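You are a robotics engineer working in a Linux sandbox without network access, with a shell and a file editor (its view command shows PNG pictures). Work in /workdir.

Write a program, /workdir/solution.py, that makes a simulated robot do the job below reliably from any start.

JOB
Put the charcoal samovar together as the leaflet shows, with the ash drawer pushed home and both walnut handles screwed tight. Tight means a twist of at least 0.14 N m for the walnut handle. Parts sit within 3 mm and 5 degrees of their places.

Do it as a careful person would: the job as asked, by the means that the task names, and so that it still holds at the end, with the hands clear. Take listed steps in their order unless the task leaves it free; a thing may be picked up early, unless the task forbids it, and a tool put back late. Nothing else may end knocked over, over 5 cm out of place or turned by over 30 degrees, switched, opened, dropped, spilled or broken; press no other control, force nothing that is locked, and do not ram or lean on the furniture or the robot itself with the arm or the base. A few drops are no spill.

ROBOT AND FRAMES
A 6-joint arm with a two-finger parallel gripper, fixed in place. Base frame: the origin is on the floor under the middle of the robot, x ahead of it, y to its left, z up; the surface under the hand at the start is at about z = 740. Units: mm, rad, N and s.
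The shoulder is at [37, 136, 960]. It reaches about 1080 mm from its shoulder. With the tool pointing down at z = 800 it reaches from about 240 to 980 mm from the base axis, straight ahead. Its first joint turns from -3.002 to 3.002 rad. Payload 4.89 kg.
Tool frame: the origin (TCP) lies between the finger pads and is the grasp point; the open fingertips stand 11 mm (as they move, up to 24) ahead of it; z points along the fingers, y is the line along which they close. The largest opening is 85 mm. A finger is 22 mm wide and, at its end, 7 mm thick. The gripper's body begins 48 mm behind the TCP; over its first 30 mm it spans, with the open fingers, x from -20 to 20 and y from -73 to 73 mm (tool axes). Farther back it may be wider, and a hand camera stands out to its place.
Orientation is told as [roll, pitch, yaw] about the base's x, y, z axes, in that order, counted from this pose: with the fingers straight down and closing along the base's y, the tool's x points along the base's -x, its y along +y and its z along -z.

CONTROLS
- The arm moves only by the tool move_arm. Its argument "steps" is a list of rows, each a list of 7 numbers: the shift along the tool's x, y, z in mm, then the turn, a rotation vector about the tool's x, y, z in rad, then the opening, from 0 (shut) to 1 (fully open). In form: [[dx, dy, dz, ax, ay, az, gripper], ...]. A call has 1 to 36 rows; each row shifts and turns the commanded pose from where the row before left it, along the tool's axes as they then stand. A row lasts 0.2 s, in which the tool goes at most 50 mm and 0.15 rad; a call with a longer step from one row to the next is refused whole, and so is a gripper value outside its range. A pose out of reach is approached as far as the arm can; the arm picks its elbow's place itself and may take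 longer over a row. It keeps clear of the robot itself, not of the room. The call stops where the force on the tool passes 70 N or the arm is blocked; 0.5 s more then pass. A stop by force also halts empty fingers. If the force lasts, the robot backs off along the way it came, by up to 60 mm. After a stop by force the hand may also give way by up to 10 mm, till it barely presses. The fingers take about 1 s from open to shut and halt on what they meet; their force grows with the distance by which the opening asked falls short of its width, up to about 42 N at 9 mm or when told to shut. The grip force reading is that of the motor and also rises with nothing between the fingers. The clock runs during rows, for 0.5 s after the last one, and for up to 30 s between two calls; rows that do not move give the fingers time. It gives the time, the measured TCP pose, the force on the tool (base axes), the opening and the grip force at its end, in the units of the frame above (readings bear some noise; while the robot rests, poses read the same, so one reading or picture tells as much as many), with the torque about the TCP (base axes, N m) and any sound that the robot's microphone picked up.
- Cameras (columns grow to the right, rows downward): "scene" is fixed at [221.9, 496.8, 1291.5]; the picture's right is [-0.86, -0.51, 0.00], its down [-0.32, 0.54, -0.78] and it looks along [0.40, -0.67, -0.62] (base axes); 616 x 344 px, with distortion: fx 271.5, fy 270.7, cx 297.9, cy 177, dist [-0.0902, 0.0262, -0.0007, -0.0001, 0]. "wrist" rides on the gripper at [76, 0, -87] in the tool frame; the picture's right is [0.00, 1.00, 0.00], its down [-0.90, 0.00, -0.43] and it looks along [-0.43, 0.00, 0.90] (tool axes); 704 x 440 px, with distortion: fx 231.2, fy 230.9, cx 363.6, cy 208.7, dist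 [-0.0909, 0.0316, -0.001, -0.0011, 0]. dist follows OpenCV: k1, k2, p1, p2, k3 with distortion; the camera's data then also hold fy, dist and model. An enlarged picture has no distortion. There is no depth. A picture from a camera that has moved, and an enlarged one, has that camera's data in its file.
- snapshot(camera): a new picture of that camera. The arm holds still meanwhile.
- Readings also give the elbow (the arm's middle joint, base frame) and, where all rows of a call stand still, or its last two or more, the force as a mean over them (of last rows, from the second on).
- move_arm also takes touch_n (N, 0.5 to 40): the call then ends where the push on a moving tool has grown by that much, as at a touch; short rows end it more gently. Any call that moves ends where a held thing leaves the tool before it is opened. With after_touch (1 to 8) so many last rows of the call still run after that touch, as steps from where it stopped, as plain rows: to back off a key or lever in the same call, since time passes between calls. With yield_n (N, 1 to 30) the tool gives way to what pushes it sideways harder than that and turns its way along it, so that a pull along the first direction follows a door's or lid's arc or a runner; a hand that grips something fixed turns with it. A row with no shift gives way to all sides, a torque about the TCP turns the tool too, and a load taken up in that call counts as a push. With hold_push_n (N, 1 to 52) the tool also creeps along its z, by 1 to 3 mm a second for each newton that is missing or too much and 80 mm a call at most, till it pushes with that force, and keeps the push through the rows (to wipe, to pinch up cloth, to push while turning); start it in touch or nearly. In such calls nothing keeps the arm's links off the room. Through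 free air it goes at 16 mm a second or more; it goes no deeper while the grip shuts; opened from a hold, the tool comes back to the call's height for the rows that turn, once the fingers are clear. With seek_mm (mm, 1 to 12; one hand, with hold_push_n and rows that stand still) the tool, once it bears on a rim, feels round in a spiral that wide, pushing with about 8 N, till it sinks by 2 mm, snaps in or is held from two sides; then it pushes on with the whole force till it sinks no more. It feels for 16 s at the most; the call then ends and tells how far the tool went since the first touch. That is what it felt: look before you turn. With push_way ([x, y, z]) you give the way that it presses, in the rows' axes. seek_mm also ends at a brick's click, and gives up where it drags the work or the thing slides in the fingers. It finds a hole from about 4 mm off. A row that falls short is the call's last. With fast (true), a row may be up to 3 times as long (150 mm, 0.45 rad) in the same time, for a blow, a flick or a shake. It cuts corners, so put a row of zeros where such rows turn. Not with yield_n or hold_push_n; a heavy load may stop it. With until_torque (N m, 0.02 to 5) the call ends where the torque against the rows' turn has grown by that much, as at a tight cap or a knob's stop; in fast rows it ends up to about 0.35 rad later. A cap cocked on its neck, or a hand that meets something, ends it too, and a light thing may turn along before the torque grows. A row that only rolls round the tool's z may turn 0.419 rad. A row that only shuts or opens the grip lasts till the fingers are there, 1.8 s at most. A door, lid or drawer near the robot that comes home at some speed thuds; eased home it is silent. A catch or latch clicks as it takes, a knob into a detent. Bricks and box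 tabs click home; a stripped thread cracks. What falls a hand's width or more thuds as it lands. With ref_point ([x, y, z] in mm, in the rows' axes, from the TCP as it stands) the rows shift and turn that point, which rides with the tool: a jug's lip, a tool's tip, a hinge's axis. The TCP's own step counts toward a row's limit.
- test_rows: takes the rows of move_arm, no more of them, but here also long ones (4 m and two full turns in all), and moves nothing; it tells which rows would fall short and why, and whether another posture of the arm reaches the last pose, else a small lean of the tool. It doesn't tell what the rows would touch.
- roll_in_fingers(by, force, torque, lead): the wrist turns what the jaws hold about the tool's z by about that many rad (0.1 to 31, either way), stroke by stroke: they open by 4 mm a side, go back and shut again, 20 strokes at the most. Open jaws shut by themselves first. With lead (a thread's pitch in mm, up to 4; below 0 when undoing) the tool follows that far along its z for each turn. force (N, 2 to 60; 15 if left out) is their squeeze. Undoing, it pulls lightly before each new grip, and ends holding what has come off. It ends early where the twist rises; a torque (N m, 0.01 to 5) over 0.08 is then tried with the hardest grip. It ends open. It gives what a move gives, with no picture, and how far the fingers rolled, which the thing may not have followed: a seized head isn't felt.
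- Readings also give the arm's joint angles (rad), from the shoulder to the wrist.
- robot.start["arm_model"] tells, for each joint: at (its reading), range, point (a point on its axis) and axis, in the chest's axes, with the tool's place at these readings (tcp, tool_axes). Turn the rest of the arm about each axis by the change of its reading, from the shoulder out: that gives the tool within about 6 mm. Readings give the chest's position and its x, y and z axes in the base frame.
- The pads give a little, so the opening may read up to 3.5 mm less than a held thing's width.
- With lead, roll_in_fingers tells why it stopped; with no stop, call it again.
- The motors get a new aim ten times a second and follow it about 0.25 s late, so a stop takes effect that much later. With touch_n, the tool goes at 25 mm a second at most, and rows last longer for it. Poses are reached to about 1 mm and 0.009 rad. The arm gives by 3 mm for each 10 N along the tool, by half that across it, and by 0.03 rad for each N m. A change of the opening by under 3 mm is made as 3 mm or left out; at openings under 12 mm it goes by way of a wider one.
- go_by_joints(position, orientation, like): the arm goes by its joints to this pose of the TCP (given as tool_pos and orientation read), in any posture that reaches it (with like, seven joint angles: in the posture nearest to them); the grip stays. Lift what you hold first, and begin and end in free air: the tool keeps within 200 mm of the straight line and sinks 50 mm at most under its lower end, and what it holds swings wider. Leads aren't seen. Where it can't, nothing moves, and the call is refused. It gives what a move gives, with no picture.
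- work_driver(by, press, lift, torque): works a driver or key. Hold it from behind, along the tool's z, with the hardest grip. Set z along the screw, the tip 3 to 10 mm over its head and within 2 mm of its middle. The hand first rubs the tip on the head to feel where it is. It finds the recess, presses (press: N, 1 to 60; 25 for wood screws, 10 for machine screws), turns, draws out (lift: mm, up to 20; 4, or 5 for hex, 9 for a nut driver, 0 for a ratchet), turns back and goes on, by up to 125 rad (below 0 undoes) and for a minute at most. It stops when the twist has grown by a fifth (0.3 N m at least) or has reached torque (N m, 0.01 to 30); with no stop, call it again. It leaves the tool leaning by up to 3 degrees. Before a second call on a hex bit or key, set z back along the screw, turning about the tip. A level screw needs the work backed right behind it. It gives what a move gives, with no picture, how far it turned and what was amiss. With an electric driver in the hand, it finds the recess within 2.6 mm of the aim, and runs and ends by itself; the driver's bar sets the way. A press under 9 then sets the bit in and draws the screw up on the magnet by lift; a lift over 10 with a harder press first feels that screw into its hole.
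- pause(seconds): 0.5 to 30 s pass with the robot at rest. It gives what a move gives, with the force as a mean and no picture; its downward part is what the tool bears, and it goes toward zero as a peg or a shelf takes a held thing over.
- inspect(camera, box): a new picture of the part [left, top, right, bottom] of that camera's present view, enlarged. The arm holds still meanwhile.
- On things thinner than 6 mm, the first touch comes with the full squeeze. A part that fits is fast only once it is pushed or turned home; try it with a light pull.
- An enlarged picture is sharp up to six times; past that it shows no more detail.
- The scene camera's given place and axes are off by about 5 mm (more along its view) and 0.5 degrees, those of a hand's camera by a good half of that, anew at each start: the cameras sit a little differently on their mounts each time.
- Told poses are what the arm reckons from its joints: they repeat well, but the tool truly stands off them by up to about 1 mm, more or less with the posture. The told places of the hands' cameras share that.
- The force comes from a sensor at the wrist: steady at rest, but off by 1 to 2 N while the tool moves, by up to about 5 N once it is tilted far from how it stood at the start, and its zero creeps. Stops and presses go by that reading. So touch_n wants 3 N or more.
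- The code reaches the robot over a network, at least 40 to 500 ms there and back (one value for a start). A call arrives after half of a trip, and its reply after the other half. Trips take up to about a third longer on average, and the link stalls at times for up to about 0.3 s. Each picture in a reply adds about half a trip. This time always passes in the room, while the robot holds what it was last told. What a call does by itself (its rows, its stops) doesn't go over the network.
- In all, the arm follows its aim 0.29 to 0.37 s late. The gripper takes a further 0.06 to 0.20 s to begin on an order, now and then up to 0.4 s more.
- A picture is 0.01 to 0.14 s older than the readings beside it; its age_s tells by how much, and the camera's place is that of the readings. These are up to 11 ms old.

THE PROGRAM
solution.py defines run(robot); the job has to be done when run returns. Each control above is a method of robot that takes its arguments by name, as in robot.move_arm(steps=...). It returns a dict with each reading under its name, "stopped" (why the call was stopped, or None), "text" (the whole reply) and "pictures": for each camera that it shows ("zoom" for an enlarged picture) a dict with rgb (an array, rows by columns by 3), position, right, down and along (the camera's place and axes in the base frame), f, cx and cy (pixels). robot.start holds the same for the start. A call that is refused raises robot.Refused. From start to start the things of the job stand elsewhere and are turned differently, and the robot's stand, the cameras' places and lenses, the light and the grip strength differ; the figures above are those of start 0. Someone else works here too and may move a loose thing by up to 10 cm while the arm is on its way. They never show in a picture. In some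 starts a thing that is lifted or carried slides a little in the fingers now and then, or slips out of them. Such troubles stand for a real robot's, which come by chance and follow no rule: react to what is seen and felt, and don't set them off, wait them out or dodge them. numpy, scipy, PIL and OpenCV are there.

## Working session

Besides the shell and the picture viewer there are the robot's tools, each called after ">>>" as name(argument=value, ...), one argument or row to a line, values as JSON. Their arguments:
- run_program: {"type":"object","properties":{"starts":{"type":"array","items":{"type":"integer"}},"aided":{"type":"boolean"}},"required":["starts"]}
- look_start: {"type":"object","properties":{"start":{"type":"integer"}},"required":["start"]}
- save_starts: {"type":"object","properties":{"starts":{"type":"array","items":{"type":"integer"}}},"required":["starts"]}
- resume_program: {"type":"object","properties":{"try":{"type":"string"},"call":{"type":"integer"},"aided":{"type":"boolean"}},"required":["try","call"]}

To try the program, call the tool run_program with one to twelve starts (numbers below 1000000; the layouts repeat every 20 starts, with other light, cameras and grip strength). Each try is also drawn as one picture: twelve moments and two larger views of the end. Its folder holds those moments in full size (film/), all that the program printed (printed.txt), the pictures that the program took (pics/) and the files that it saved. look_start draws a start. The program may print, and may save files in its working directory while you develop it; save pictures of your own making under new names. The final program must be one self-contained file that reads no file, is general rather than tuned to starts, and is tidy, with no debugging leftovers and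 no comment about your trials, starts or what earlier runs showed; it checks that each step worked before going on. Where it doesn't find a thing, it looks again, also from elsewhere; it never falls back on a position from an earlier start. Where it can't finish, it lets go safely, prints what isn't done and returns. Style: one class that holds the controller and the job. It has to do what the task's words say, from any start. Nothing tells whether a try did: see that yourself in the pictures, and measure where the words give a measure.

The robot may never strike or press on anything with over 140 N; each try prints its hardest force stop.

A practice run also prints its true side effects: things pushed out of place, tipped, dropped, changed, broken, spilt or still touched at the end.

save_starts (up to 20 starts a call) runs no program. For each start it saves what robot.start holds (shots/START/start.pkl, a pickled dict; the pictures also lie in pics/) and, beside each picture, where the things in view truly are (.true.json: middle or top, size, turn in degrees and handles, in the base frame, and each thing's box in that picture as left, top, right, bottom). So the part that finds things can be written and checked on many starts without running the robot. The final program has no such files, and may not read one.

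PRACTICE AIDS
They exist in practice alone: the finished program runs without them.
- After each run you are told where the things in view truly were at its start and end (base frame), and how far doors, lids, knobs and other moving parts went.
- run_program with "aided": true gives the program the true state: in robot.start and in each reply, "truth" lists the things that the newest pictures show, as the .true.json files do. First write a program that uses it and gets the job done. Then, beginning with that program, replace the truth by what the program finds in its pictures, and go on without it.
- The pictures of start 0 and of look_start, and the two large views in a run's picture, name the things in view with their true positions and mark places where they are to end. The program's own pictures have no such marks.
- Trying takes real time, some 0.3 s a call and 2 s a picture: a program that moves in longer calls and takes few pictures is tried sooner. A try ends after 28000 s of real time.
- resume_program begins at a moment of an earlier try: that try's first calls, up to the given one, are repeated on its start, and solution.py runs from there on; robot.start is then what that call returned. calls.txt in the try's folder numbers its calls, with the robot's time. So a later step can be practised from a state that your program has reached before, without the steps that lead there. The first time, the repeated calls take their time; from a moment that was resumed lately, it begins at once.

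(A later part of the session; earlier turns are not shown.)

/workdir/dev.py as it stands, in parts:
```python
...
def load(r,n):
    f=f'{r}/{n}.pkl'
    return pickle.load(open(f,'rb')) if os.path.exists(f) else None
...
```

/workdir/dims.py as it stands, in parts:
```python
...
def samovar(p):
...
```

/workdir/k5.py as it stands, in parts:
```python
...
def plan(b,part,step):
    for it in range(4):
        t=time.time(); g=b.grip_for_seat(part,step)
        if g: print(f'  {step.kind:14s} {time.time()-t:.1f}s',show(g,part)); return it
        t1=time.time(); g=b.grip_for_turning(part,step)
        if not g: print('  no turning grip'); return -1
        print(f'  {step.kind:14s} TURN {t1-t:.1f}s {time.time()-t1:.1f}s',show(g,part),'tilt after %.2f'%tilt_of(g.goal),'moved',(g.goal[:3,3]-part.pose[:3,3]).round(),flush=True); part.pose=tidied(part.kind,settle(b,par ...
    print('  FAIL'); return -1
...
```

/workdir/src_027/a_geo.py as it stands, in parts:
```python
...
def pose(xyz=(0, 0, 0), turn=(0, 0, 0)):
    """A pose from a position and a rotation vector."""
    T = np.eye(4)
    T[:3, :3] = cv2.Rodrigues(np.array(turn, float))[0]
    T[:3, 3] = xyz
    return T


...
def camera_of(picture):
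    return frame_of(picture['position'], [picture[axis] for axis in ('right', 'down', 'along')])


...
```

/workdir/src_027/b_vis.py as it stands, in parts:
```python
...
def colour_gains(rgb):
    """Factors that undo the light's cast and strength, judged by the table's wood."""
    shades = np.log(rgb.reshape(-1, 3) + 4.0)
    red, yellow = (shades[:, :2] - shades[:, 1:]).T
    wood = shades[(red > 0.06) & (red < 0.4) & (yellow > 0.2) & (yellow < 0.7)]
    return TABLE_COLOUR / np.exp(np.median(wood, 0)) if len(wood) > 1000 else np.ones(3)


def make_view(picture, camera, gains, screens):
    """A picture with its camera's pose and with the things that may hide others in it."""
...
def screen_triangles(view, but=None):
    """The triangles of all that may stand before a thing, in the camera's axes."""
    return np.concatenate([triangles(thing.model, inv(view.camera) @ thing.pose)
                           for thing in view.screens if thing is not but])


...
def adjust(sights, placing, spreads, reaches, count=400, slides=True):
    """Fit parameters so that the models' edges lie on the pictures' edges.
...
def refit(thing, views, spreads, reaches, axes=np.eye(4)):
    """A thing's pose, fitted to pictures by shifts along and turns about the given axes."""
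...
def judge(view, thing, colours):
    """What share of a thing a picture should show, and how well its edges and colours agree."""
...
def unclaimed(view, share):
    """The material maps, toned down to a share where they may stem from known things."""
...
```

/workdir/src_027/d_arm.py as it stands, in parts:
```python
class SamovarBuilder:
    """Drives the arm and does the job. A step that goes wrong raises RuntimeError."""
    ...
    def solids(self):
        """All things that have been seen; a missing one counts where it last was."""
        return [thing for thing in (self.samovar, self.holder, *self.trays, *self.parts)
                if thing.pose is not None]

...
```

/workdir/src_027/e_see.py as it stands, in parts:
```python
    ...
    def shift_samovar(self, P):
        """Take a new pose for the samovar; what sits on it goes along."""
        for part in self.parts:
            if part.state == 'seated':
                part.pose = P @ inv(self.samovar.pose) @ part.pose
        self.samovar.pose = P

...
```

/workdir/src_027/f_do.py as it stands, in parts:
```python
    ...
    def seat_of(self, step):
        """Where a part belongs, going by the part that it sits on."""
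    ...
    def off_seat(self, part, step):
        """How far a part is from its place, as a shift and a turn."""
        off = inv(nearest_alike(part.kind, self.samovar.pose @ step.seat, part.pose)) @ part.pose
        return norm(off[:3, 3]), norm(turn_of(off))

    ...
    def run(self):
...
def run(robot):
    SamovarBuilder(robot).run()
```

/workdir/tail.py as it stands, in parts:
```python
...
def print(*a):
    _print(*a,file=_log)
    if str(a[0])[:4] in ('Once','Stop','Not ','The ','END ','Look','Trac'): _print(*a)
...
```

View /tmp/m.png

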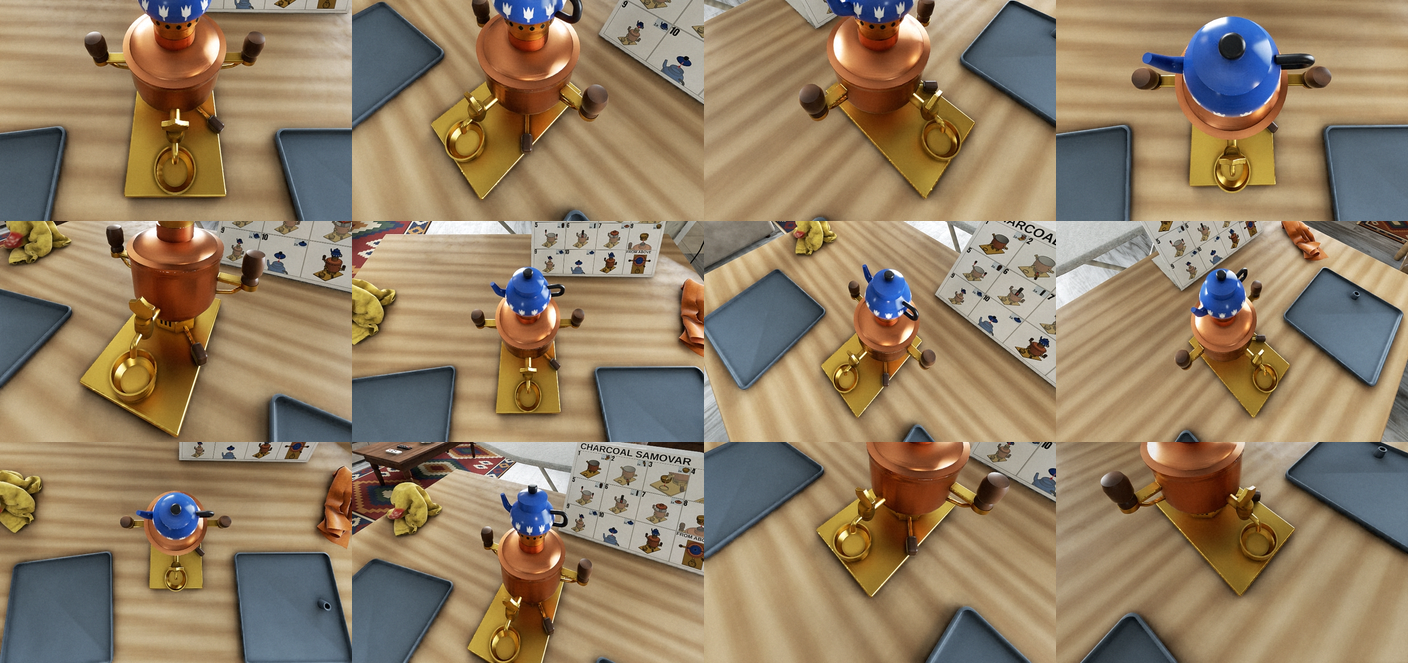

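```bash
cd /workdir; P=runs/027_start105/pics; python mont.py /tmp/m.png 2 r $P/282_zoom.png $P/296_zoom.png $P/301_zoom.png $P/311_zoom.png; cat rp.py; cat src/b_vis.py | sed -n '1,400p'
```

```text
exec(open('/workdir/plan.py').read().split("if __name__")[0])
def replay(run,n):
    d=pickle.load(open(f'/workdir/runs/{run}/v{n:03d}.pkl','rb'))
    st=pickle.load(open(f"/workdir/shots/{int(run.split('start')[1])%20}/start.pkl",'rb'))
    b=SamovarBuilder(SimpleNamespace(start=st,Refused=KeyError)); b.table=d['table']
    for k,state,P in d['things']:
        t=next(t for t in [b.samovar,b.holder,*b.trays,*b.parts] if t.kind==k and t.pose is None); t.pose=P; t.state=state
        if state=='held': b.held=t; b.in_hand=inv(d['tool'])@P; b.grip=SimpleNamespace(**d['grip'])
    T=d['tool']; b.reading=dict(st,tool_pos=T[:3,3],orientation=Rotation.from_matrix((T@inv(pointing(0)))[:3,:3]).as_euler('xyz'),finger_gap=d['gap']); b.aim=T
    im=d['image'].astype(np.float32)
    hand=SimpleNamespace(kind='hand',state='',model=hand_of(int(round(d['gap']))).in_view,pose=T)
    v=SimpleNamespace(image=im,camera=d['camera'],focal=d['focal'],centre=d['centre'],size=np.array(im.shape[1::-1]),edges=edge_maps(vivid(im)),colours=material_maps(im),screens=[hand]+[t for t in b.solids() if t.state!='missing' and t.kind!='tray'])
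    return b,v,d


# ---------------------------------------------------------------------------------------------
# Seeing shapes in pictures
# ---------------------------------------------------------------------------------------------

# How far a pose may stray in a fit: three shifts and three turns.
STANDING = (6, 6, 0.2, 0.001, 0.001, 0.1)
LYING = (6, 6, 2, 0.1, 0.1, 0.1)
PERCHED = (12, 12, 12, 0.15, 0.15, 0.15)


def colour_gains(rgb):
    """Factors that undo the light's cast and strength, judged by the table's wood."""
    shades = np.log(rgb.reshape(-1, 3) + 4.0)
    red, yellow = (shades[:, :2] - shades[:, 1:]).T
    wood = shades[(red > 0.06) & (red < 0.4) & (yellow > 0.2) & (yellow < 0.7)]
    return TABLE_COLOUR / np.exp(np.median(wood, 0)) if len(wood) > 1000 else np.ones(3)


def make_view(picture, camera, gains, screens):
    """A picture with its camera's pose and with the things that may hide others in it."""
    image = cv2.GaussianBlur(np.float32(picture['rgb'] * gains), (0, 0), 0.8)
    return SimpleNamespace(image=image, camera=camera, focal=picture['f'], screens=screens,
                           centre=np.array([picture['cx'], picture['cy']]),
                           size=np.array(image.shape[1::-1]),
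                           edges=edge_maps(vivid(image)), colours=material_maps(image))


def material_maps(image):
    """For each material, by how many percent it is likelier at each pixel than table or tray."""
    def shade(rgb):
        return np.log(np.reshape(rgb, (-1, 3)) + 10.0) @ [[12.5, 0, 1.1], [-12.5, 9, 1.1],
                                                          [0, -9, 1.1]]

    shades = shade(image)
    odds = np.array([np.exp(np.float32(cdist(shade(colours), shades, 'sqeuclidean')) / -2).mean(0)
                     for colours in PALETTE.values()]).reshape(-1, *image.shape[:2])
    # Table and tray are likely only where much of them is near.
    odds[:2] *= [0.03 + 1.5 * cv2.blur(share, (101, 101))
                 for share in odds[:2] / (odds.sum(0) + 1e-4)]
    shares = odds / (odds.sum(0) + 1e-4)
    maps = shares - shares[0] - shares[1]
    maps[1] += shares[1]
    return np.int8(np.round(100 * maps))


def vivid(image):
    """The picture with more contrast in its dark parts and between its hues."""
    shades = 150 * np.log(image + 40)
    return 3 * shades - 2 * shades.mean(2, keepdims=True)


def edge_maps(image):
    """How clear an edge runs through each pixel, in percent, for eight directions."""
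    gx, gy = (cv2.Sobel(image, cv2.CV_32F, *d) / 4 for d in ((1, 0), (0, 1)))
    xx, xy, yy = (np.sum(a * b, 2) for a, b in ((gx, gx), (gx, gy), (gy, gy)))
    total = xx + yy + 1e-3
    strength = 100 * total / (total + 16 ** 2)
    maps = []
    for a in np.arange(8) * PI / 8:
        c, s = float(np.cos(a)), float(np.sin(a))
        across = (c * c * xx + 2 * c * s * xy + s * s * yy) / total
        maps.append(np.int8(np.round(strength * across ** 4)))
    return np.array(maps)


def by_warmth(view):
    """The view with only its warm and cold hues, in which shadows and glints make no edges."""
    warmth = np.log((view.image[..., :1] + 5) / (view.image[..., 2:] + 5)).clip(0, 0.4)
    image = np.repeat(150 * warmth, 3, axis=2)
    return SimpleNamespace(**{**vars(view), 'image': image, 'edges': edge_maps(image)})


def pixels(view, points):
    """Pixels of points that are given in the camera's axes."""
    return points[..., :2] / np.maximum(points[..., 2:], 1) * view.focal + view.centre


def on_level(view, pixel, height):
    """Where a pixel's ray meets a level plane."""
    ray = view.camera[:3, :3] @ np.r_[(pixel - view.centre) / view.focal, 1]
    return view.camera[:3, 3] + ray * (height - view.camera[2, 3]) / ray[2]


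def scale_at(view, point):
    """Pixels for a mm at that point."""
    return view.focal / max(apply(inv(view.camera), point)[2], 1)


def in_frame(view, uv):
    return (uv > 4).all(-1) & (uv < view.size - 5).all(-1)


def facing(model, T):
    """Which faces the camera sees from the front; T leads from the model to the camera."""
    return np.sum(model.normals * (inv(T)[:3, 3] - model.faces[:, 0]), 1) > 0


def triangles(model, T):
    faces = model.faces[facing(model, T)]
    return apply(T, np.concatenate([faces[:, [0, 1, 2]], faces[:, [0, 2, 3]]]))


def screen_triangles(view, but=None):
    """The triangles of all that may stand before a thing, in the camera's axes."""
    return np.concatenate([triangles(thing.model, inv(view.camera) @ thing.pose)
                           for thing in view.screens if thing is not but])


def hidden(points, tris):
    """Which points lie behind a triangle, all in the camera's axes."""
    if not len(points):
        return np.zeros(0, bool)
    flat = tris[..., :2] / np.maximum(tris[..., 2:], 1)
    rays = points[:, :2] / points[:, 2:]
    tris = tris[(flat.max(1) > rays.min(0)).all(1) & (flat.min(1) < rays.max(0)).all(1)
                & (tris[..., 2].min(1) < points[:, 2].max())]
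    shares = inv(tris[np.abs(np.linalg.det(tris)) > 1e-2]).astype(np.float32)
    nearer = (points * (1 - 1 / norm(points, axis=1))[:, None]).astype(np.float32)
    a, b, c = (nearer @ shares[:, :, k].T for k in range(3))
    return ((np.minimum(np.minimum(a, b), c) > 0) & (a + b + c > 1)).any(1)


def outline(view, model, T, screens, count=400):
    """Points on the edges that the picture should show; T leads from the model to the camera.

    Gives the points in the model's axes, their pixels, the edges' normals in the picture, and
    how many pixels of edge each point stands for."""
    front = facing(model, T)[model.sides]
    edges = model.edges[(front[:, 0] != front[:, 1]) | (model.crease & front.any(1))]
    ends = apply(T, edges)
    uv = pixels(view, ends)
    keep = (ends[..., 2] > 20).all(1) & (uv.max(1) > 0).all(1) & (uv.min(1) < view.size).all(1)
    edges, way = edges[keep], uv[keep, 1] - uv[keep, 0]
    length = norm(way, axis=1)
    run = np.cumsum(length)
    spacing = max(length.sum() / count, 1.5)
    along = np.arange(spacing / 2, length.sum(), spacing)
    k = np.searchsorted(run, along).clip(0, len(run) - 1)
    points = edges[k, 1] + (edges[k, 0] - edges[k, 1]) * ((run[k] - along) / length[k])[:, None]
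    seen = apply(T, points)
    keep = in_frame(view, pixels(view, seen))
    keep[keep] = ~hidden(seen[keep], np.concatenate([triangles(model, T), screens]))
    k = k[keep]
    normals = np.c_[-way[k, 1], way[k, 0]] / length[k, None]
    return points[keep], pixels(view, seen[keep]), normals, spacing


def surface(view, model, T, screens, count=500):
    """Evenly spread pixels that should show the model, their materials, and the area (mm2)."""
    stride = max(len(model.cloud) // count, 1)
    points = apply(T, model.cloud[::stride])
    face_on = -np.sum(model.cloud_normals[::stride] @ T[:3, :3].T * points, 1)
    keep = face_on > norm(points, axis=1) * (np.arange(len(points)) * 0.618 % 1)
    keep &= in_frame(view, pixels(view, points)) & (points[:, 2] > 20)
    keep[keep] = ~hidden(points[keep], np.concatenate([triangles(model, T), screens]))
    return pixels(view, points[keep]), model.cloud_paint[::stride][keep], 8 * stride * keep.sum()


def direction_of(normals):
    return np.round(np.arctan2(normals[:, 1], normals[:, 0]) / (PI / 8)).astype(int) % 8


def shifted_mean(maps, layers, uv, reach):
    """The maps' mean over the given pixels, as a share, for each shift of them up to reach."""
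    total = np.zeros((2 * reach + 1, 2 * reach + 1), np.float32)
    height, width = maps.shape[1:]
    for layer, (u, v) in zip(layers, np.round(uv).astype(int) - reach):
        patch = maps[layer, max(v, 0):v + len(total), max(u, 0):u + len(total)]
        top, left = max(-v, 0), max(-u, 0)
        total[top:top + patch.shape[0], left:left + patch.shape[1]] += patch
    return total / max(100 * len(uv), 1)


def nearest_edges(view, uv, normals, reach):
    """How far along its normal each point finds an edge, and how clear that edge is."""
    steps = np.arange(-np.ceil(reach) - 2, np.ceil(reach) + 2.1, 0.5)
    line = uv[:, None] + steps[:, None] * normals[:, None]
    profile = 0
    for side in (-1.5, 0, 1.5):
        grid = (line + side * normals[:, None, ::-1] * (1, -1)).astype(np.float32)
        profile = profile + cv2.remap(view.image, grid[..., 0], grid[..., 1], cv2.INTER_LINEAR,
                                      borderMode=cv2.BORDER_REPLICATE) / 3
    slope, steps = norm(profile[:, 4:] - profile[:, :-4], axis=2), steps[2:-2]
    before, here, after = slope[:, :-2], slope[:, 1:-1], slope[:, 2:]
    merit = ((here >= before) & (here > after)) * here / (here + 25)
    merit *= np.exp(-(steps[1:-1] / reach) ** 2)
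    best = np.arange(len(uv)), merit.argmax(1)
    a, b, c = before[best], here[best], after[best]
    offset = steps[best[1] + 1] + 0.25 * np.clip((a - c) / np.minimum(a - 2 * b + c, -1e-6), -2, 2)
    return offset, (merit[best] > 0) * b * b / (b * b + 12 ** 2)


def adjust(sights, placing, spreads, reaches, count=400, slides=True):
    """Fit parameters so that the models' edges lie on the pictures' edges.

    sights are (view, model, screens); placing(parameters) gives for each sight the pose of the
    model in the camera's axes. spreads tell how far each parameter may stray from zero. With
    slides, a round with a reach over 2.5 mm first shifts each outline to where it fits best."""
    spreads = np.array(spreads, float)
    x = np.zeros(len(spreads))
    for reach in reaches:
        pairs = []
        for (view, model, screens), T in zip(sights, placing(x * spreads)):
            points, uv, normals, spacing = outline(view, model, T, screens, count)
            if len(points) < 8:
                pairs.append(None)
                continue
            scale = view.focal / apply(T, points)[:, 2].mean()
            span = max(reach * scale, 1.6)
            if slides and reach > 2.5:
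                fits = shifted_mean(view.edges, direction_of(normals), uv, int(span))
                uv = uv + np.array(np.unravel_index(fits.argmax(), fits.shape))[::-1] - int(span)
                span = max(1.5 * scale, 2)
            offset, clear = nearest_edges(view, uv, normals, span)
            weight = np.sqrt(clear / (1 + (3 * offset / span) ** 2) * min(spacing / 12, 1))
            pairs.append((points, uv + offset[:, None] * normals, normals * weight[:, None]))

        def misfit(x):
            return np.concatenate([x] + [
                np.sum((pixels(sight[0], apply(T, pair[0])) - pair[1]) * pair[2], 1)
                for sight, T, pair in zip(sights, placing(x * spreads), pairs) if pair])

        now = misfit(x)
        slopes = np.array([misfit(x + 1e-3 * step) - now for step in np.eye(len(x))]).T / 1e-3
        x = x - np.linalg.lstsq(slopes, now, rcond=None)[0]
    return x * spreads


def refit(thing, views, spreads, reaches, axes=np.eye(4)):
    """A thing's pose, fitted to pictures by shifts along and turns about the given axes."""
    sights = [(view, thing.model, screen_triangles(view, thing)) for view in views]

    def fitted(P, reaches):
        frame = axes.copy()
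        frame[:3, 3] = apply(P, thing.model.middle)
        start = inv(frame) @ P
        cameras = [inv(view.camera) @ frame for view in views]
        x = adjust(sights, lambda x: [T @ pose(x[:3], x[3:]) @ start for T in cameras], spreads,
                   reaches, slides=thing.kind != 'tray')
        return frame @ pose(x[:3], x[3:]) @ start

    def match(P):
        lines = [outline(view, model, inv(view.camera) @ P, screens)
                 for view, model, screens in sights]
        return np.mean([shifted_mean(view.edges, direction_of(normals), uv, 0)
                        for view, (_, uv, normals, _) in zip(views, lines)])

    P = fitted(thing.pose, reaches)
    if thing.kind in ('teapot', 'tap key'):
        # Only a few edges tell how these are turned about their own axis.
        turned = max((P @ spin(angle) for angle in np.arange(-12, 13) * 0.025), key=match)
        if match(turned) > match(P) + 0.05:
            P = fitted(turned, reaches[-2:])
    return P


def judge(view, thing, colours):
    """What share of a thing a picture should show, and how well its edges and colours agree."""
    T = inv(view.camera) @ thing.pose
    screens = screen_triangles(view, thing)
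    _, uv, normals, _ = outline(view, thing.model, T, screens)
    spots, paint, area = surface(view, thing.model, T, screens)
    if len(uv) < 12 or len(spots) < 8:
        return SimpleNamespace(shown=0.0, edges=0.0, colours=0.0)
    boundless = SimpleNamespace(focal=1, centre=np.full(2, 1e3), size=np.full(2, 2e3))
    layers = direction_of(normals)
    edges = np.max([view.edges[layers, v, u] for side in (-1, 0, 1)
                    for u, v in [np.round(uv + side * normals).astype(int).T]], 0)
    return SimpleNamespace(shown=area / surface(boundless, thing.model, T, screens[:0])[2],
                           edges=edges.mean() / 100,
                           colours=shifted_mean(colours, paint, spots, 0).item())


def agrees(fit):
    """Whether a picture bears out that a known thing is still there."""
    return fit.edges > 0.45 and fit.colours > 0.05 and fit.edges + 0.3 * fit.colours > 0.61


def convince(fits):
    """Whether pictures from different sides prove a new find."""
    return (all(fit.shown > 0.5 and fit.edges > 0.55
                and fit.colours > (0.04 if fit.edges > 0.75 else 0.12) for fit in fits)
            and np.mean([fit.edges + 0.3 * fit.colours for fit in fits]) > 0.76)


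def slide(view, colours, model, P, screens, reach):
    """Slide a model level, by up to reach, to its best match. Gives the evidence and the pose."""
    T = inv(view.camera) @ P
    middle = apply(P, model.middle)
    scale = scale_at(view, middle)
    span = min(int(reach * scale) + 1, 90)
    _, uv, normals, spacing = outline(view, model, T, screens, 160)
    spots, paint, area = surface(view, model, T, screens)
    edges = shifted_mean(view.edges, direction_of(normals), uv, span)
    evidence = (area * (shifted_mean(colours, paint, spots, span) - 0.15)
                + 8 * len(uv) * spacing / scale * (edges - 0.2))
    shift = np.array(np.unravel_index(evidence.argmax(), evidence.shape))[::-1] - span
    there = on_level(view, pixels(view, apply(T, model.middle)) + shift, middle[2])
    return evidence.max(), pose(there - middle) @ P


def unclaimed(view, share):
    """The material maps, toned down to a share where they may stem from known things."""
    maps = view.colours.copy()
    for thing in view.screens:
        tris = triangles(thing.model, inv(view.camera) @ thing.pose)
        areas = np.round(pixels(view, tris[tris[..., 2].min(1) > 5])).astype(np.int32)
        if thing.kind in ROUND and len(areas):
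            areas = [cv2.convexHull(areas.reshape(-1, 2))]
        covered = np.zeros(view.image.shape[:2], np.uint8)
        for corners in areas:
            cv2.fillConvexPoly(covered, corners, 1)
        covered = cv2.dilate(covered, np.ones((5, 5))) > 0
        maps[:, covered] = (maps[:, covered] != 0) * share * view.colours[:, covered]
        if thing.kind != 'samovar':
            maps[thing.model.leading, covered] = 0
    return maps


def patches(colour, size, count):
    """The middles of the clearest patches in a material's map, each about size pixels wide."""
    small = cv2.resize(colour.clip(0) / 100, None, fx=0.25, fy=0.25, interpolation=cv2.INTER_AREA)
    inner, outer = (cv2.GaussianBlur(small, (0, 0), size * k / 4) for k in (0.3, 0.7))
    merit = inner - 0.8 * outer
    peaks = (merit == cv2.dilate(merit, np.ones((5, 5)))) & (merit > 0.07)
    return np.argwhere(peaks)[np.argsort(-merit[peaks])][:count, ::-1] * 4 + 1.5


def attitudes(kind, tilts):
    """Turns that cover all the ways in which a thing may lie at the given tilts."""
    for tilt in tilts:
        on_end = tilt in (0, PI)
        headings = 1 if on_end and kind in ROUND else 36 if model_of(kind).radius > 50 else 18
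        rolls = 1 if on_end or kind in ROUND else 4
        for h, r in product(range(headings), range(rolls)):
            yield spin(2 * PI * h / headings) @ pose(turn=(0, tilt, 0)) @ spin(r * PI / 2)


def candidates(view, colours, kind, tilts, floor_at, spots=None):
    """Rough poses of a thing at the given spots, or else at patches of its leading material."""
    model = model_of(kind)
    cloud = model.cloud[model.cloud_paint == model.leading]
    size = 1.9 * min(norm(cloud.std(0)), 2 * np.median(cloud.std(0)))
    anchors = [cloud.mean(0) + UP * z for z in ((-50, 0, 50) if kind == 'fire pipe' else (0,))]
    scale = scale_at(view, on_level(view, view.size / 2, TABLE_HEIGHT))
    screens = screen_triangles(view)

    def ranked(poses, reach):
        found = []
        for P in poses:
            corners = apply(P, model.corners)
            P = pose((0, 0, floor_at(corners.mean(0)) - corners[:, 2].min())) @ P
            found.append(slide(view, colours, model, P, screens, reach))
        return sorted(found, key=lambda pair: -pair[0])

    def at_patch(pixel):
        for turn in attitudes(kind, tilts):
            for anchor in apply(turn, anchors):
                height = TABLE_HEIGHT + anchor[2] - apply(turn, model.corners)[:, 2].min()
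                yield pose(on_level(view, pixel, height) - anchor) @ turn

    def at_spot(spot):
        return [pose(spot - apply(turn, model.middle)) @ turn for turn in attitudes(kind, tilts)]

    if spots is None:
        rough = [pair for pixel in patches(colours[model.leading], size * scale, 4)
                 for pair in ranked(at_patch(pixel), 0.7 * size - 5)[:4]]
    else:
        rough = [pair for spot in spots for pair in ranked(at_spot(spot), 30)[:2]]
    least = 0.4 * max([evidence for evidence, _ in rough] + [1])
    for P in (P for evidence, P in rough if evidence > least):
        level = tilt_of(P) < 0.01
        for step, reach in ((0.14, 0.3 * size), (0.07, 0.2 * size), (0.03, 5)):
            turns = [pose(turn=way * axis) for axis in ([UP] if level else P[:3, :3].T)
                     for way in (step, -step)]
            P = ranked([P] + [about(apply(P, model.middle), T) @ P for T in turns], reach)[0][1]
        yield P
```

View /tmp/m.png

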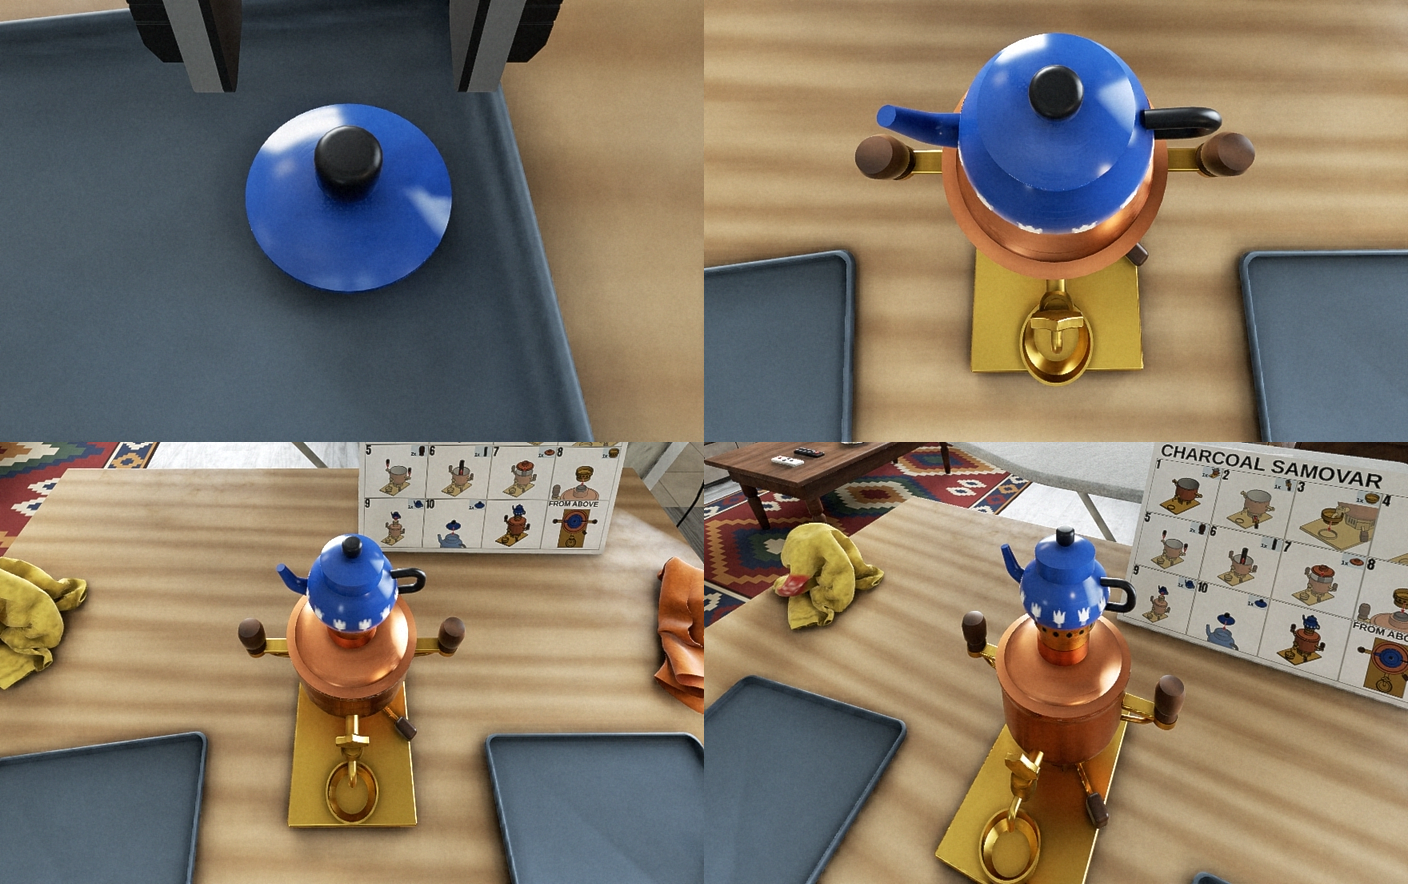

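```bash
cd /workdir; cat plan.py | head -40; cat runs/027_start105/pics/301_zoom.json; sed -n 1,140p src/d_arm.py; ls runs
```

```text
exec(open('/workdir/dev.py').read())
import time
def layout(s):
    T={}
    for c in ['scene','wrist']:
        for t in json.load(open(f'/workdir/shots/{s}/pics/000_{c}.true.json'))['things']: T[(t['name'],tuple(t['centre']))]=t
    for r in RUNS:
        if int(r.split('start')[1])%20==s: return scene_of(r)
    out=[true_pose(t) for t in T.values() if t['name'] in KIND]
    if s==3 and not any(k=='samovar' for k,_ in out): out.append(('samovar',pose((793,-120,740))))
    return out
def builder(s):
    st=pickle.load(open(f'/workdir/shots/{s}/start.pkl','rb'))
    b=SamovarBuilder(SimpleNamespace(start=st,Refused=KeyError))
    L=layout(s)
    for k,P in L:
        t=next(t for t in [b.samovar,*b.trays,*b.parts] if t.kind==k and t.pose is None)
        t.pose=tidied(k,P); t.state='loose'
        if k=='tap key': b.holder.pose=P; b.holder.state='loose'
    if b.trays[1].pose is None:
        pipe=next(p for p in b.parts if p.kind=='fire pipe'); d=next(p for p in b.parts if p.kind=='ash drawer')
        R=d.pose@spin(-PI/2); R[:3,3]=pipe.pose[:3,3]; b.trays[1].pose=R@pose((-80,80,-4)); b.trays[1].state='loose'
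    return b
def show(g,part):
    a=course_of(part.pose@g.tool); c=course_of(g.goal@g.tool)
    return f'cost {g.cost:.2f} open {g.opening} pick yaw {a[3]:.2f} tilt {a[4:].round(2)} -> yaw {c[3]:.2f} tilt {c[4:].round(2)}'
if __name__=='__main__':
  for s in map(int,sys.argv[1:]):
    b=builder(s); print('== layout',s,[p.kind for p in b.parts if p.pose is None])
    if b.samovar.pose is None: continue
    for step in b.steps:
        ps=sorted([p for p in b.parts if p.kind==step.kind and p.state=='loose'],key=lambda p:tilt_of(p.pose))
        if not ps: print('  no',step.kind); continue
        part=ps[0]
        for it in range(4):
            t=time.time(); g=b.grip_for_seat(part,step)
            if g:
                print(f'  {step.kind:14s} {time.time()-t:.1f}s',show(g,part)); part.pose=g.goal; part.state='seated'; break
            t1=time.time()
            try: g=b.grip_for_turning(part,step)
{"position": [514.4, -68.6, 1279.2], "right": [0.0038, 1.0, -0.0003], "down": [0.7357, -0.0026, 0.6772], "along": [0.6772, -0.0028, -0.7357], "f": 386.2, "cx": 349.8, "cy": 371.4, "age_s": 0.108}

class SamovarBuilder:
    """Drives the arm and does the job. A step that goes wrong raises RuntimeError."""

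    def __init__(self, robot):
        self.robot = robot
        self.reading = robot.start
        self.aim = self.tool                  # the commanded pose
        self.opening = OPEN                   # the commanded opening
        self.links = {key: np.array(value) for key, value in robot.start['arm_model'].items()}
        self.chest = frame_of(robot.start['chest position'], robot.start['chest axes'])
        self.lens = robot.start['pictures']['wrist']
        self.mount = inv(self.tool) @ camera_of(self.lens)
        self.mount_error = np.eye(4)
        self.gains = None
        self.table = TABLE_HEIGHT
        self.steps = [leaflet_step(*line) for line in LEAFLET]
        self.samovar = new_thing('samovar')
        self.trays = [new_thing('tray'), new_thing('tray')]
        self.holder = new_thing('key holder')
        self.parts = [new_thing(step.kind) for step in self.steps]
        self.held = None                      # the part in the fingers
        self.grip = None                      # how it was gripped
        self.in_hand = None                   # its pose in the tool's axes
        self.way_out = []                     # tool poses that lead it away from its seat
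        self.tried = []                       # tool poses at which a grip has been tried

    # ----- moving ----------------------------------------------------------------------------

    @property
    def tool(self):
        turn = Rotation.from_euler('xyz', self.reading['orientation']).as_rotvec()
        return pose(self.reading['tool_pos'], turn) @ pointing(0)

    def take_reply(self, reply, aim=None):
        """Note a call's readings; aim is where its rows led, if the arm is still on its way."""
        self.reading = reply
        self.aim = self.tool if aim is None or reply['stopped'] else aim
        part = self.held
        if part is None:
            return
        part.pose = self.tool @ self.in_hand
        if reply['finger_gap'] < self.grip.width - 6 or 'left the' in str(reply['stopped']):
            turn = pose(-part.pose[:3, 3]) @ part.pose
            self.held, part.state, part.views = None, 'missing', []
            part.pose = self.rested_at(part, turn, middle_of(part))
            raise RuntimeError(f'the {part.kind} slipped')

    def move(self, goals, pace=20.0, touch=None):
        """Go straight from pose to pose, pace mm a row; a pose given twice makes a rest.

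        With touch (N) the move ends where the tool meets something, and tells if it did."""
        top_at = self.height_map(self.table, self.held)
        if self.arm_room(goals[-1], top_at) < min(self.arm_room(self.aim, top_at) - 2, -5):
            raise RuntimeError('there is no room for the arm')
        way = [self.aim]
        for goal in goals + goals[-1:]:
            start = way[-1]
            shift, turn = goal[:3, 3] - start[:3, 3], turn_of(inv(start) @ goal)
            count = int(max(norm(shift) / pace, norm(turn) / 0.14)) + 1
            way += [pose(shift * k / count) @ start @ pose(turn=turn * k / count)
                    for k in range(1, count + 1)]
        options = {'touch_n': touch} if touch else {}
        for first in range(0, len(way) - 1, 36):
            leg = way[first:first + 37]
            rows = [np.r_[T[:3, 3], turn_of(T), self.opening / OPEN].tolist()
                    for T in inv(leg[:-1]) @ leg[1:]]
            self.take_reply(self.robot.move_arm(steps=rows, **options),
                            leg[-1] if first + 37 < len(way) else None)
            if self.reading['stopped'] and touch:
                return True
            if self.reading['stopped']:
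                raise RuntimeError(f"the arm stopped: {self.reading['stopped']}")
        return False

    def feel_way(self, goals, touch=8):
        """A slow move through a narrow place, which must not meet anything."""
        if self.move(goals, pace=5, touch=touch):
            raise RuntimeError('something is in the way')

    def set_opening(self, gap):
        self.opening = min(gap, OPEN)
        self.move([self.aim])

    def arm_at(self, joints):
        """The tool's pose, and the points and axes of the joints, at these joint angles."""
        T, points, axes = self.chest, [], []
        for point, axis, angle in zip(self.links['point'], self.links['axis'],
                                      joints - self.links['at']):
            points.append(apply(T, point))
            axes.append(T[:3, :3] @ axis)
            T = T @ about(point, pose(turn=axis * angle))
        tool = T @ frame_of(self.links['tcp'], self.links['tool_axes'])
        return tool, np.array(points), np.array(axes)

    def joints_for(self, T):
        """The joint angles that put the tool at T, or None where that is out of easy reach."""
        joints = self.links['at'].copy()
        here, there = self.links['tcp'], apply(inv(self.chest), T[:3, 3])
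        joints[0] += np.arctan2(there[1], there[0]) - np.arctan2(here[1], here[0])
        joints[6] = wrap(joints[0] - course_of(T)[3])
        for _ in range(14):
            now, points, axes = self.arm_at(joints)
            miss = np.r_[T[:3, 3] - now[:3, 3], 300 * turn_of(T @ inv(now))]
            if norm(miss) < 2:
                low, high = np.delete(self.links['range'], 2, 0).T
                turning = np.delete(joints, 2)
                return joints if np.all((turning > low + 0.08) & (turning < high - 0.08)) else None
            slopes = np.r_[np.cross(axes, now[:3, 3] - points).T, 300 * axes.T]
            change = np.linalg.lstsq(slopes, miss, rcond=None)[0]
            joints += change / max(1, 2.5 * np.abs(change).max())
        return None

    def arm_room(self, T, top_at):
        """How far the arm's wrist stays above all things, with the tool at T."""
        joints = self.joints_for(T)
        if joints is None:
            return np.inf
        points = self.arm_at(joints)[1]
        chain = np.array([points[3] * 0.3 + points[4] * 0.7, points[4], points[5],
                          apply(T, (0, 0, -240))])
        middles = np.concatenate([chain, (chain[1:] + chain[:-1]) / 2])
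        ball = lathe([(0, -64), (45, -45), (64, 0)], sides=8).reshape(-1, 3)
        underside = (middles[:, None] + ball).reshape(-1, 3)
        return np.min(underside[:, 2] - top_at(underside))

    def moving_points(self):
        """Points on the hand and on what it holds, in the tool's axes."""
        hand = hand_of(self.grip.width if self.held else OPEN).whole
        points = np.r_[hand.corners, hand.cloud]
        if self.held:
            return np.r_[points, apply(self.in_hand, self.held.model.cloud[::3])]
        return np.r_[points, hand_of(0).whole.corners]

    def draw_clear(self):
        """Bring a part that is held low out from under the samovar's tank, tap or arms."""
        outward = (middle_of(self.held) - self.samovar.pose[:3, 3]) * (1, 1, 0)
        if norm(outward) > 200 or self.height_over_floor(corners_of(self.held)) > 10:
            return
002_start1
003_start3
004_start3
005_start3
006_start3
007_start3
008_start3
009_start3
010_start3
011_start20
011_start22
011_start25
011_start32
012_start21
012_start24
012_start26
012_start27
012_start28
012_start29
012_start30
012_start31
012_start33
012_start34
012_start36
012_start37
013_start1
013_start12
013_start2
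013_start3
014_start0
014_start1
014_start3
014_start8
015_start0
015_start1
015_start3
015_start8
016_start1
016_start10
016_start15
016_start6
017_start10
018_start42
018_start44
018_start45
018_start47
018_start49
018_start51
018_start53
018_start59
019_start12
019_start14
019_start16
019_start17
019_start2
019_start4
019_start5
019_start7
020_start39
020_start41
020_start46
020_start50
020_start52
020_start54
020_start55
020_start56
020_start57
020_start58
020_start64
020_start79
021_start15
022_start1
022_start12
022_start15
022_start17
022_start18
022_start3
022_start6
022_start9
023_start1
023_start12
023_start17
023_start18
023_start6
023_start9
024_start0
024_start1
024_start12
024_start15
024_start17
024_start18
024_start3
024_start8
025_start1
026_start18
027_start100
027_start101
027_start102
027_start103
027_start104
027_start105
027_start106
027_start107
```

```bash
cd /workdir; sed -n 140,400p src/d_arm.py; grep -n "teapot" -A12 src/a_geo.py | sed -n 1,90p
```

```text
            return
        cloud = self.samovar.model.cloud
        overhang = cKDTree(apply(self.samovar.pose, cloud[cloud[:, 2] > 50]))
        rising = apply(self.aim, self.moving_points())[::2] + np.mgrid[8:130:5][:, None, None] * UP
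        for distance in range(0, 100, 10):
            shift = outward / norm(outward) * distance
            if np.isinf(overhang.query(rising + shift, distance_upper_bound=4)[0]).all():
                break
        if distance:
            self.feel_way([pose(6 * UP) @ self.aim, pose(6 * UP + shift) @ self.aim], 12)

    def off_body(self, T):
        """A tool pose, shifted outward where the arm would have to fold up too far for it."""
        outward = T[:3, 3] * (1, 1, 0) / norm(T[:2, 3])
        shifted = (pose(outward * distance) @ T for distance in range(0, 140, 10))
        return next((S for S in shifted if self.joints_for(S) is not None), T)

    def travel(self, goal):
        """Bring the tool to a pose: up, over all that stands between, and gently down."""
        joints = self.joints_for(goal)
        if joints is None:
            raise RuntimeError('a place is out of reach')
        if self.held:
            self.draw_clear()
        ends = np.array([course_of(self.aim), course_of(goal)])
        for end, angles in zip(ends, (self.reading['joint angles'], joints)):
            end[3] += 2 * PI * round((angles[0] - angles[6] - end[3]) / (2 * PI))
        change = ends[1] - ends[0]
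        pace = 26 if self.held else 44
        count = int(max(norm(change[:2]) / (0.7 * pace), norm(change[3:]) / 0.13)) + 2
        course = np.linspace(*ends, count)
        if self.held:
            # Go round the open tank, where a part that slipped would be lost.
            outward = course[:, :2] - self.samovar.pose[:2, 3]
            radii = norm(outward, axis=1, keepdims=True) + 0.01
            course[:, :2] += outward * (min(105, radii[[0, -1]].min()) / radii - 1).clip(0)
        way = [pose(c[:3], (*c[4:], 0)) @ pointing(c[3]) for c in course]
        way[1:-1] = map(self.off_body, way[1:-1])

        # The empty hand keeps above the tallest part, wherever that may have been put.
        top_at = self.height_map(self.table + (0 if self.held else TALLEST), self.held)
        moving, heights = self.moving_points(), []
        for T in way:
            points = apply(T, moving)
            room = min(np.min(points[:, 2] - top_at(points)), self.arm_room(T, top_at))
            heights.append(T[2, 3] + max(20 - room, 0))
        heights = np.array(heights)
        apart = np.abs(np.arange(count) - np.arange(count)[:, None])
        heights = np.max(heights - 0.7 * pace * (apart - 1).clip(0), 1)
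        heights = np.minimum(np.maximum.accumulate(heights),
                             np.maximum.accumulate(heights[::-1])[::-1])
        way = [pose((0, 0, height - T[2, 3])) @ T for T, height in zip(way, heights)]
        self.move(way[:1] * 2 + way + way[-1:] * 3, pace)
        if norm(self.tool[:3, 3] - way[-1][:3, 3]) > 8:
            raise RuntimeError('the arm fell short')
        if norm(self.tool[:3, 3] - goal[:3, 3]) > 1.5:
            self.feel_way([goal])

    # ----- what stands on the table ------------------------------------------------------------

    def solids(self):
        """All things that have been seen; a missing one counts where it last was."""
        return [thing for thing in (self.samovar, self.holder, *self.trays, *self.parts)
                if thing.pose is not None]

    def floor_at(self, points):
        """The height of the table, tray or base plate under the points."""
        points = np.asarray(points)
        floor = np.full(points.shape[:-1], self.table)
        for thing in (*self.trays, self.samovar):
            if thing.state != 'missing':
                plate = SHAPES[thing.kind][0][1]
                local = apply(inv(thing.pose), points)[..., :2]
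                over = (local > plate.min((0, 1))[:2]) & (local < plate.max((0, 1))[:2])
                floor = np.where(over.all(-1), self.table + FLOORS[thing.kind], floor)
        return floor

    def obstacles(self, but):
        """Points on all things but one, without the floors of the trays."""
        clouds = [np.zeros((0, 3))]
        for thing in self.solids():
            cloud = thing.model.cloud
            if thing.kind == 'tray':
                cloud = cloud[(np.abs(cloud) > thing.model.corners.max(0) - 8)[:, :2].any(1)]
            if thing is not but:
                clouds.append(apply(thing.pose, cloud))
        return np.concatenate(clouds)

    def height_over_floor(self, points):
        return np.min(points[:, 2] - self.floor_at(points))

    def height_map(self, least, but):
        """A function that tells the height of the tallest thing within 20 mm of given points."""
        def cells(points):
            return tuple(((points[:, :2] + 1500) / 5).astype(int).clip(0, 599).T)

        points = self.obstacles(but)
        tops = np.full((600, 600), least, np.float32)
        if self.samovar.pose is not None:
            # Behind the samovar, where the leaflet leans, the hand has to keep high.
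            behind = np.arange(-1500, 1500, 5)[:, None] - self.samovar.pose[0, 3] - 135
            tops = np.maximum(tops, np.float32(self.table + np.minimum(3 * behind, 280)))
        np.maximum.at(tops, cells(points), np.float32(points[:, 2]))
        tops = cv2.dilate(tops, cv2.getStructuringElement(cv2.MORPH_ELLIPSE, (9, 9)))
        return lambda points: tops[cells(points)]
195:    'teapot': [
196-        ('enamel', lathe([(0, 0), (24, 0), (24, 6.2), (36.5, 16.2), (40.2, 22), (41.2, 28),
197-                          (36.9, 43), (25.8, 54), (25.8, 68), (21.8, 68), (21.8, 53), (0, 53)])),
198-        ('enamel', tube([(36, 27.6), (52.7, 33), (59.8, 58.3)], (8.5, 6.4, 4), PI / 2)),
199-        ('iron', tube([(28, 45.5), (53, 49.9), (59, 47.5), (61.3, 42), (61, 28), (58.8, 23.5),
200-                       (54, 22), (36, 19.7)], 3.9, -PI / 2))],
201:    'teapot lid': [
202-        ('enamel', lathe([(0, 0), (20.4, 0), (20.4, 5.5), (26, 5.5), (26, 7.8), (16.3, 13.2),
203-                          (0, 16.5)])),
204-        ('iron', lathe([(0, 14), (6, 15), (7.5, 16.5), (7.9, 18), (7.9, 27), (7.4, 28.7),
205-                        (6, 29.7), (0, 30)], sides=20))],
206-}
207-FLOORS = {'tray': 4, 'samovar': 12}  # how high things lie on these; a tray's rim is 8 mm wide
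208:ROUND = ('drip bowl', 'walnut handle', 'fire pipe', 'tank lid', 'pierced crown', 'teapot lid')
209-
210-# Shades of each material, in a light that gives the table the colour TABLE_COLOUR.
211-TABLE_COLOUR = (190, 155, 110)
212-PALETTE = {
213-    'table': [(130, 97, 65), (170, 133, 92), (192, 159, 115), (205, 179, 140)],
214-    'slate': [(32, 36, 40), (48, 52, 56), (64, 71, 78), (80, 92, 106), (97, 106, 115)],
215-    'brass': [(42, 29, 9), (93, 42, 5), (117, 62, 7), (114, 69, 14), (128, 87, 25),
216-              (131, 101, 45), (163, 121, 45), (204, 175, 93), (236, 230, 180)],
217-    'copper': [(111, 36, 5), (113, 40, 9), (127, 51, 16), (132, 62, 27), (148, 76, 40),
218-               (171, 98, 57), (211, 140, 87)],
219-    'enamel': [(4, 16, 68), (16, 34, 82), (13, 38, 99), (48, 81, 153), (42, 85, 170),
220-               (67, 93, 151), (150, 166, 205)],
```

```bash
cd /workdir; cat dev.py | head -60; cat > s105.py <<'E'
exec(open('/workdir/plan.py').read().split("if __name__")[0])
from PIL import Image
def loadpic(run,n):
    j=json.load(open(f'/workdir/runs/{run}/pics/{n:03d}_zoom.json')); j['rgb']=np.array(Image.open(f'/workdir/runs/{run}/pics/{n:03d}_zoom.png').convert('RGB')); return j
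def rebuild(run,axis,ns,upto):
    st=pickle.load(open(f"/workdir/shots/{int(run.split('start')[1])%20}/start.pkl",'rb'))
    b=SamovarBuilder(SimpleNamespace(start=st,Refused=KeyError))
    b.samovar.pose=pose((*axis,740)); b.samovar.state='loose'
    for step,part in list(zip(b.steps,b.parts))[:upto]:
        part.pose=b.samovar.pose@step.seat; part.state='seated'; step.part=part
    first=sorted(int(os.path.basename(f)[:3]) for f in glob.glob(f'/workdir/runs/{run}/pics/*_zoom.png'))[0]
    b.gains=colour_gains(loadpic(run,first)['rgb'])
    vs=[]
    for n in ns:
        p=loadpic(run,n); vs.append(make_view(p,camera_of(p),b.gains,[t for t in b.solids()]))
    start=b.samovar.pose
    def placing(x):
        return [inv(v.camera@pose(x[:3],x[3:6]))@start@pose(x[6:9],(0,0,x[9])) for v in vs]
    x=adjust([(v,b.samovar.model,screen_triangles(v,b.samovar)) for v in vs],placing,[3]*3+[0.006]*3+[1,1,0.6,0.02],(16,8,4,2,1.5,1,1,1),700)
    b.shift_samovar(start@pose(x[6:9],(0,0,x[9])))
    for v in vs: v.camera=v.camera@pose(x[:3],x[3:6])
    for part in b.parts:
        if part.state=='seated' and part.kind in('teapot',): part.pose=refit(part,vs,(2,2,1,.015,.015,.05),(3,2,1.2,1))
    return b,vs
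if __name__=='__main__':
    ns=[289,291,294,296,299,301,303,305,308,311]
    b,vs=rebuild('027_start105',(693,-69),ns,9)
    step=b.steps[9]; lid=b.parts[9]
    for n,v in zip(ns,vs):
        lid.pose=b.seat_of(step)
        f0=judge(v,lid,v.colours)
        lid.pose=refit(lid,[v],(2,2,1,.015,.015,.05),(5,3,2,1.2,1))
        f=judge(v,lid,v.colours); g=judge(v,lid,unclaimed(v,1))
        print(n,'samovar %.2f'%judge(v,b.samovar,v.colours).edges,'at seat e %.2f'%f0.edges,'| shown %.2f e %.2f c %.2f uncl %.2f'%(f.shown,f.edges,f.colours,g.colours),np.round(b.off_seat(lid,step),3))
E
grep -q "import.*glob" dev.py || sed -i '2i import glob, os' s105.py; sed -i '2i import glob, os' s105.py; python s105.py
```

```text
import os
os.environ['OMP_NUM_THREADS']=os.environ['OPENBLAS_NUM_THREADS']='1'
import pickle,json,glob,sys,os
sys.path.insert(0,'/workdir')
from PIL import Image
exec(''.join(open(f).read() for f in sorted(glob.glob('/workdir/src/*.py'))))
def cam_of(p):
    C=np.eye(4); u,_,vt=np.linalg.svd(np.c_[p['right'],p['down'],p['along']]); C[:3,:3]=u@vt; C[:3,3]=p['position']; return C
def tool_of(pos,o):
    T=np.eye(4); T[:3,:3]=Rotation.from_euler('xyz',o).as_matrix(); T=T@pointing(0); T[:3,3]=pos; return T
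def Th(kind,P): return SimpleNamespace(kind=kind,model=model_of(kind),pose=P)
def draw(view,items,im=None,count=900):
    im=np.ascontiguousarray(view.image.clip(0,255).astype(np.uint8)) if im is None else im
    for k,t in enumerate(items):
        _,uv,_,_=outline(view,t.model,inv(view.camera)@t.pose,screen_triangles(view,t),count)
        for u in uv: cv2.circle(im,(int(u[0]*16),int(u[1]*16)),12,[(0,255,0),(255,0,255),(0,255,255),(255,255,0)][k%4],-1,cv2.LINE_AA,4)
    return im
def sheet(ims,cols,out='/workdir/m.png',sc=1,rot=True):
    ims=[i[::-1,::-1] if rot else i for i in ims]
    h=max(i.shape[0] for i in ims); w=max(i.shape[1] for i in ims)
    ims=[np.pad(i,((0,h-i.shape[0]),(0,w-i.shape[1]),(0,0))) for i in ims]; ims+=[ims[0]*0]*(-len(ims)%cols)
    I=Image.fromarray(np.vstack([np.hstack(ims[i:i+cols]) for i in range(0,len(ims),cols)])); I.resize((int(I.width*sc),int(I.height*sc)),Image.LANCZOS).save(out)
RUNS=sorted(glob.glob('/workdir/runs/01[12]_*'))
def load(r,n):
    f=f'{r}/{n}.pkl'
    return pickle.load(open(f,'rb')) if os.path.exists(f) else None
def truth_of(r):
    out={}
    for f in sorted(glob.glob(r+'/*.pkl')):
        p=pickle.load(open(f,'rb'))
        for t in (p.get('truth') or []) if isinstance(p,dict) else []: out[(t['name'],tuple(t['centre']))]=t
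    return list(out.values())
def view_of(p,H=np.eye(4),g=np.ones(3)):
    T=tool_of(*p['tool'][:2]); return make_view(p,cam_of(p)@H,g,[SimpleNamespace(kind='hand',model=hand_of(min(85,round(p['tool'][2]))).in_view,pose=T)])
def calib(views,A,model=None):
    m=model or model_of('samovar'); n=len(views)
    def placing(x):
        H=pose(x[:3],x[3:6]); P=A@pose(x[6:9],(0,0,x[9]))
        return [inv(v.camera@H@pose(j[:3],j[3:]))@P for v,j in zip(views,x[10:].reshape(-1,6))]
    x=adjust([(v,m,screen_triangles(v)) for v in views],placing,[3]*3+[.006]*3+[10,10,1.5,.05]+([.4]*3+[.0007]*3)*n,[8,4,2,1.5,1,1,1],count=700)
    return pose(x[:3],x[3:6]),A@pose(x[6:9],(0,0,x[9])),x
KIND={'charcoal samovar':'samovar','slate fittings tray':'tray','slate samovar tray':'tray','enamel teapot':'teapot','enamel teapot lid':'teapot lid','tank lid':'tank lid','pierced crown':'pierced crown','fire pipe':'fire pipe','drip bowl':'drip bowl','ash drawer':'ash drawer','tap key':'tap key','walnut handle':'walnut handle'}
def true_pose(t):
    k=KIND[t['name']]; m=model_of(k); R=spin(np.radians(t['yaw']+(180 if k=='ash drawer' else 90)))
    if t.get('tilt',0)>5: R=spin(np.radians(t['yaw']))@pose(turn=(0,-np.radians(t['tilt']),0))
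    P=pose(t['centre'])@R@pose(-m.middle)
    if t.get('tilt',0)<=5: P[2,3]=t['foot_top_z'][0]
    if k=='samovar': P[:2,3]=np.array(t['centre'][:2])+R[:2,0]*42
    return k,P
def scene_of(r):
    out=[]
    for t in truth_of(r):
        if t['name'] in KIND:
            k,P=true_pose(t)
            if not any(k==a and norm(P[:3,3]-Q[:3,3])<8 for a,Q in out): out.append((k,P))
    return out
289 samovar 0.81 at seat e 0.00 | shown 0.00 e 0.00 c 0.00 uncl 0.00 [0.61 0.  ]
291 samovar 0.78 at seat e 0.00 | shown 0.00 e 0.00 c 0.00 uncl 0.00 [0.61 0.  ]
294 samovar 0.79 at seat e 0.00 | shown 0.00 e 0.00 c 0.00 uncl 0.00 [0.61 0.  ]
296 samovar 0.84 at seat e 0.79 | shown 1.00 e 0.79 c 0.86 uncl 0.04 [0.999 0.002]
299 samovar 0.74 at seat e 0.00 | shown 0.00 e 0.00 c 0.00 uncl 0.00 [0.61 0.  ]
301 samovar 0.83 at seat e 0.67 | shown 1.00 e 0.68 c 0.80 uncl 0.04 [0.66  0.004]
303 samovar 0.77 at seat e 0.65 | shown 1.00 e 0.65 c 0.77 uncl 0.03 [0.73  0.002]
305 samovar 0.78 at seat e 0.70 | shown 1.00 e 0.72 c 0.80 uncl 0.04 [0.484 0.002]
308 samovar 0.81 at seat e 0.70 | shown 1.00 e 0.71 c 0.90 uncl 0.02 [0.695 0.001]
311 samovar 0.75 at seat e 0.64 | shown 0.98 e 0.65 c 0.77 uncl 0.06 [0.668 0.002]
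```

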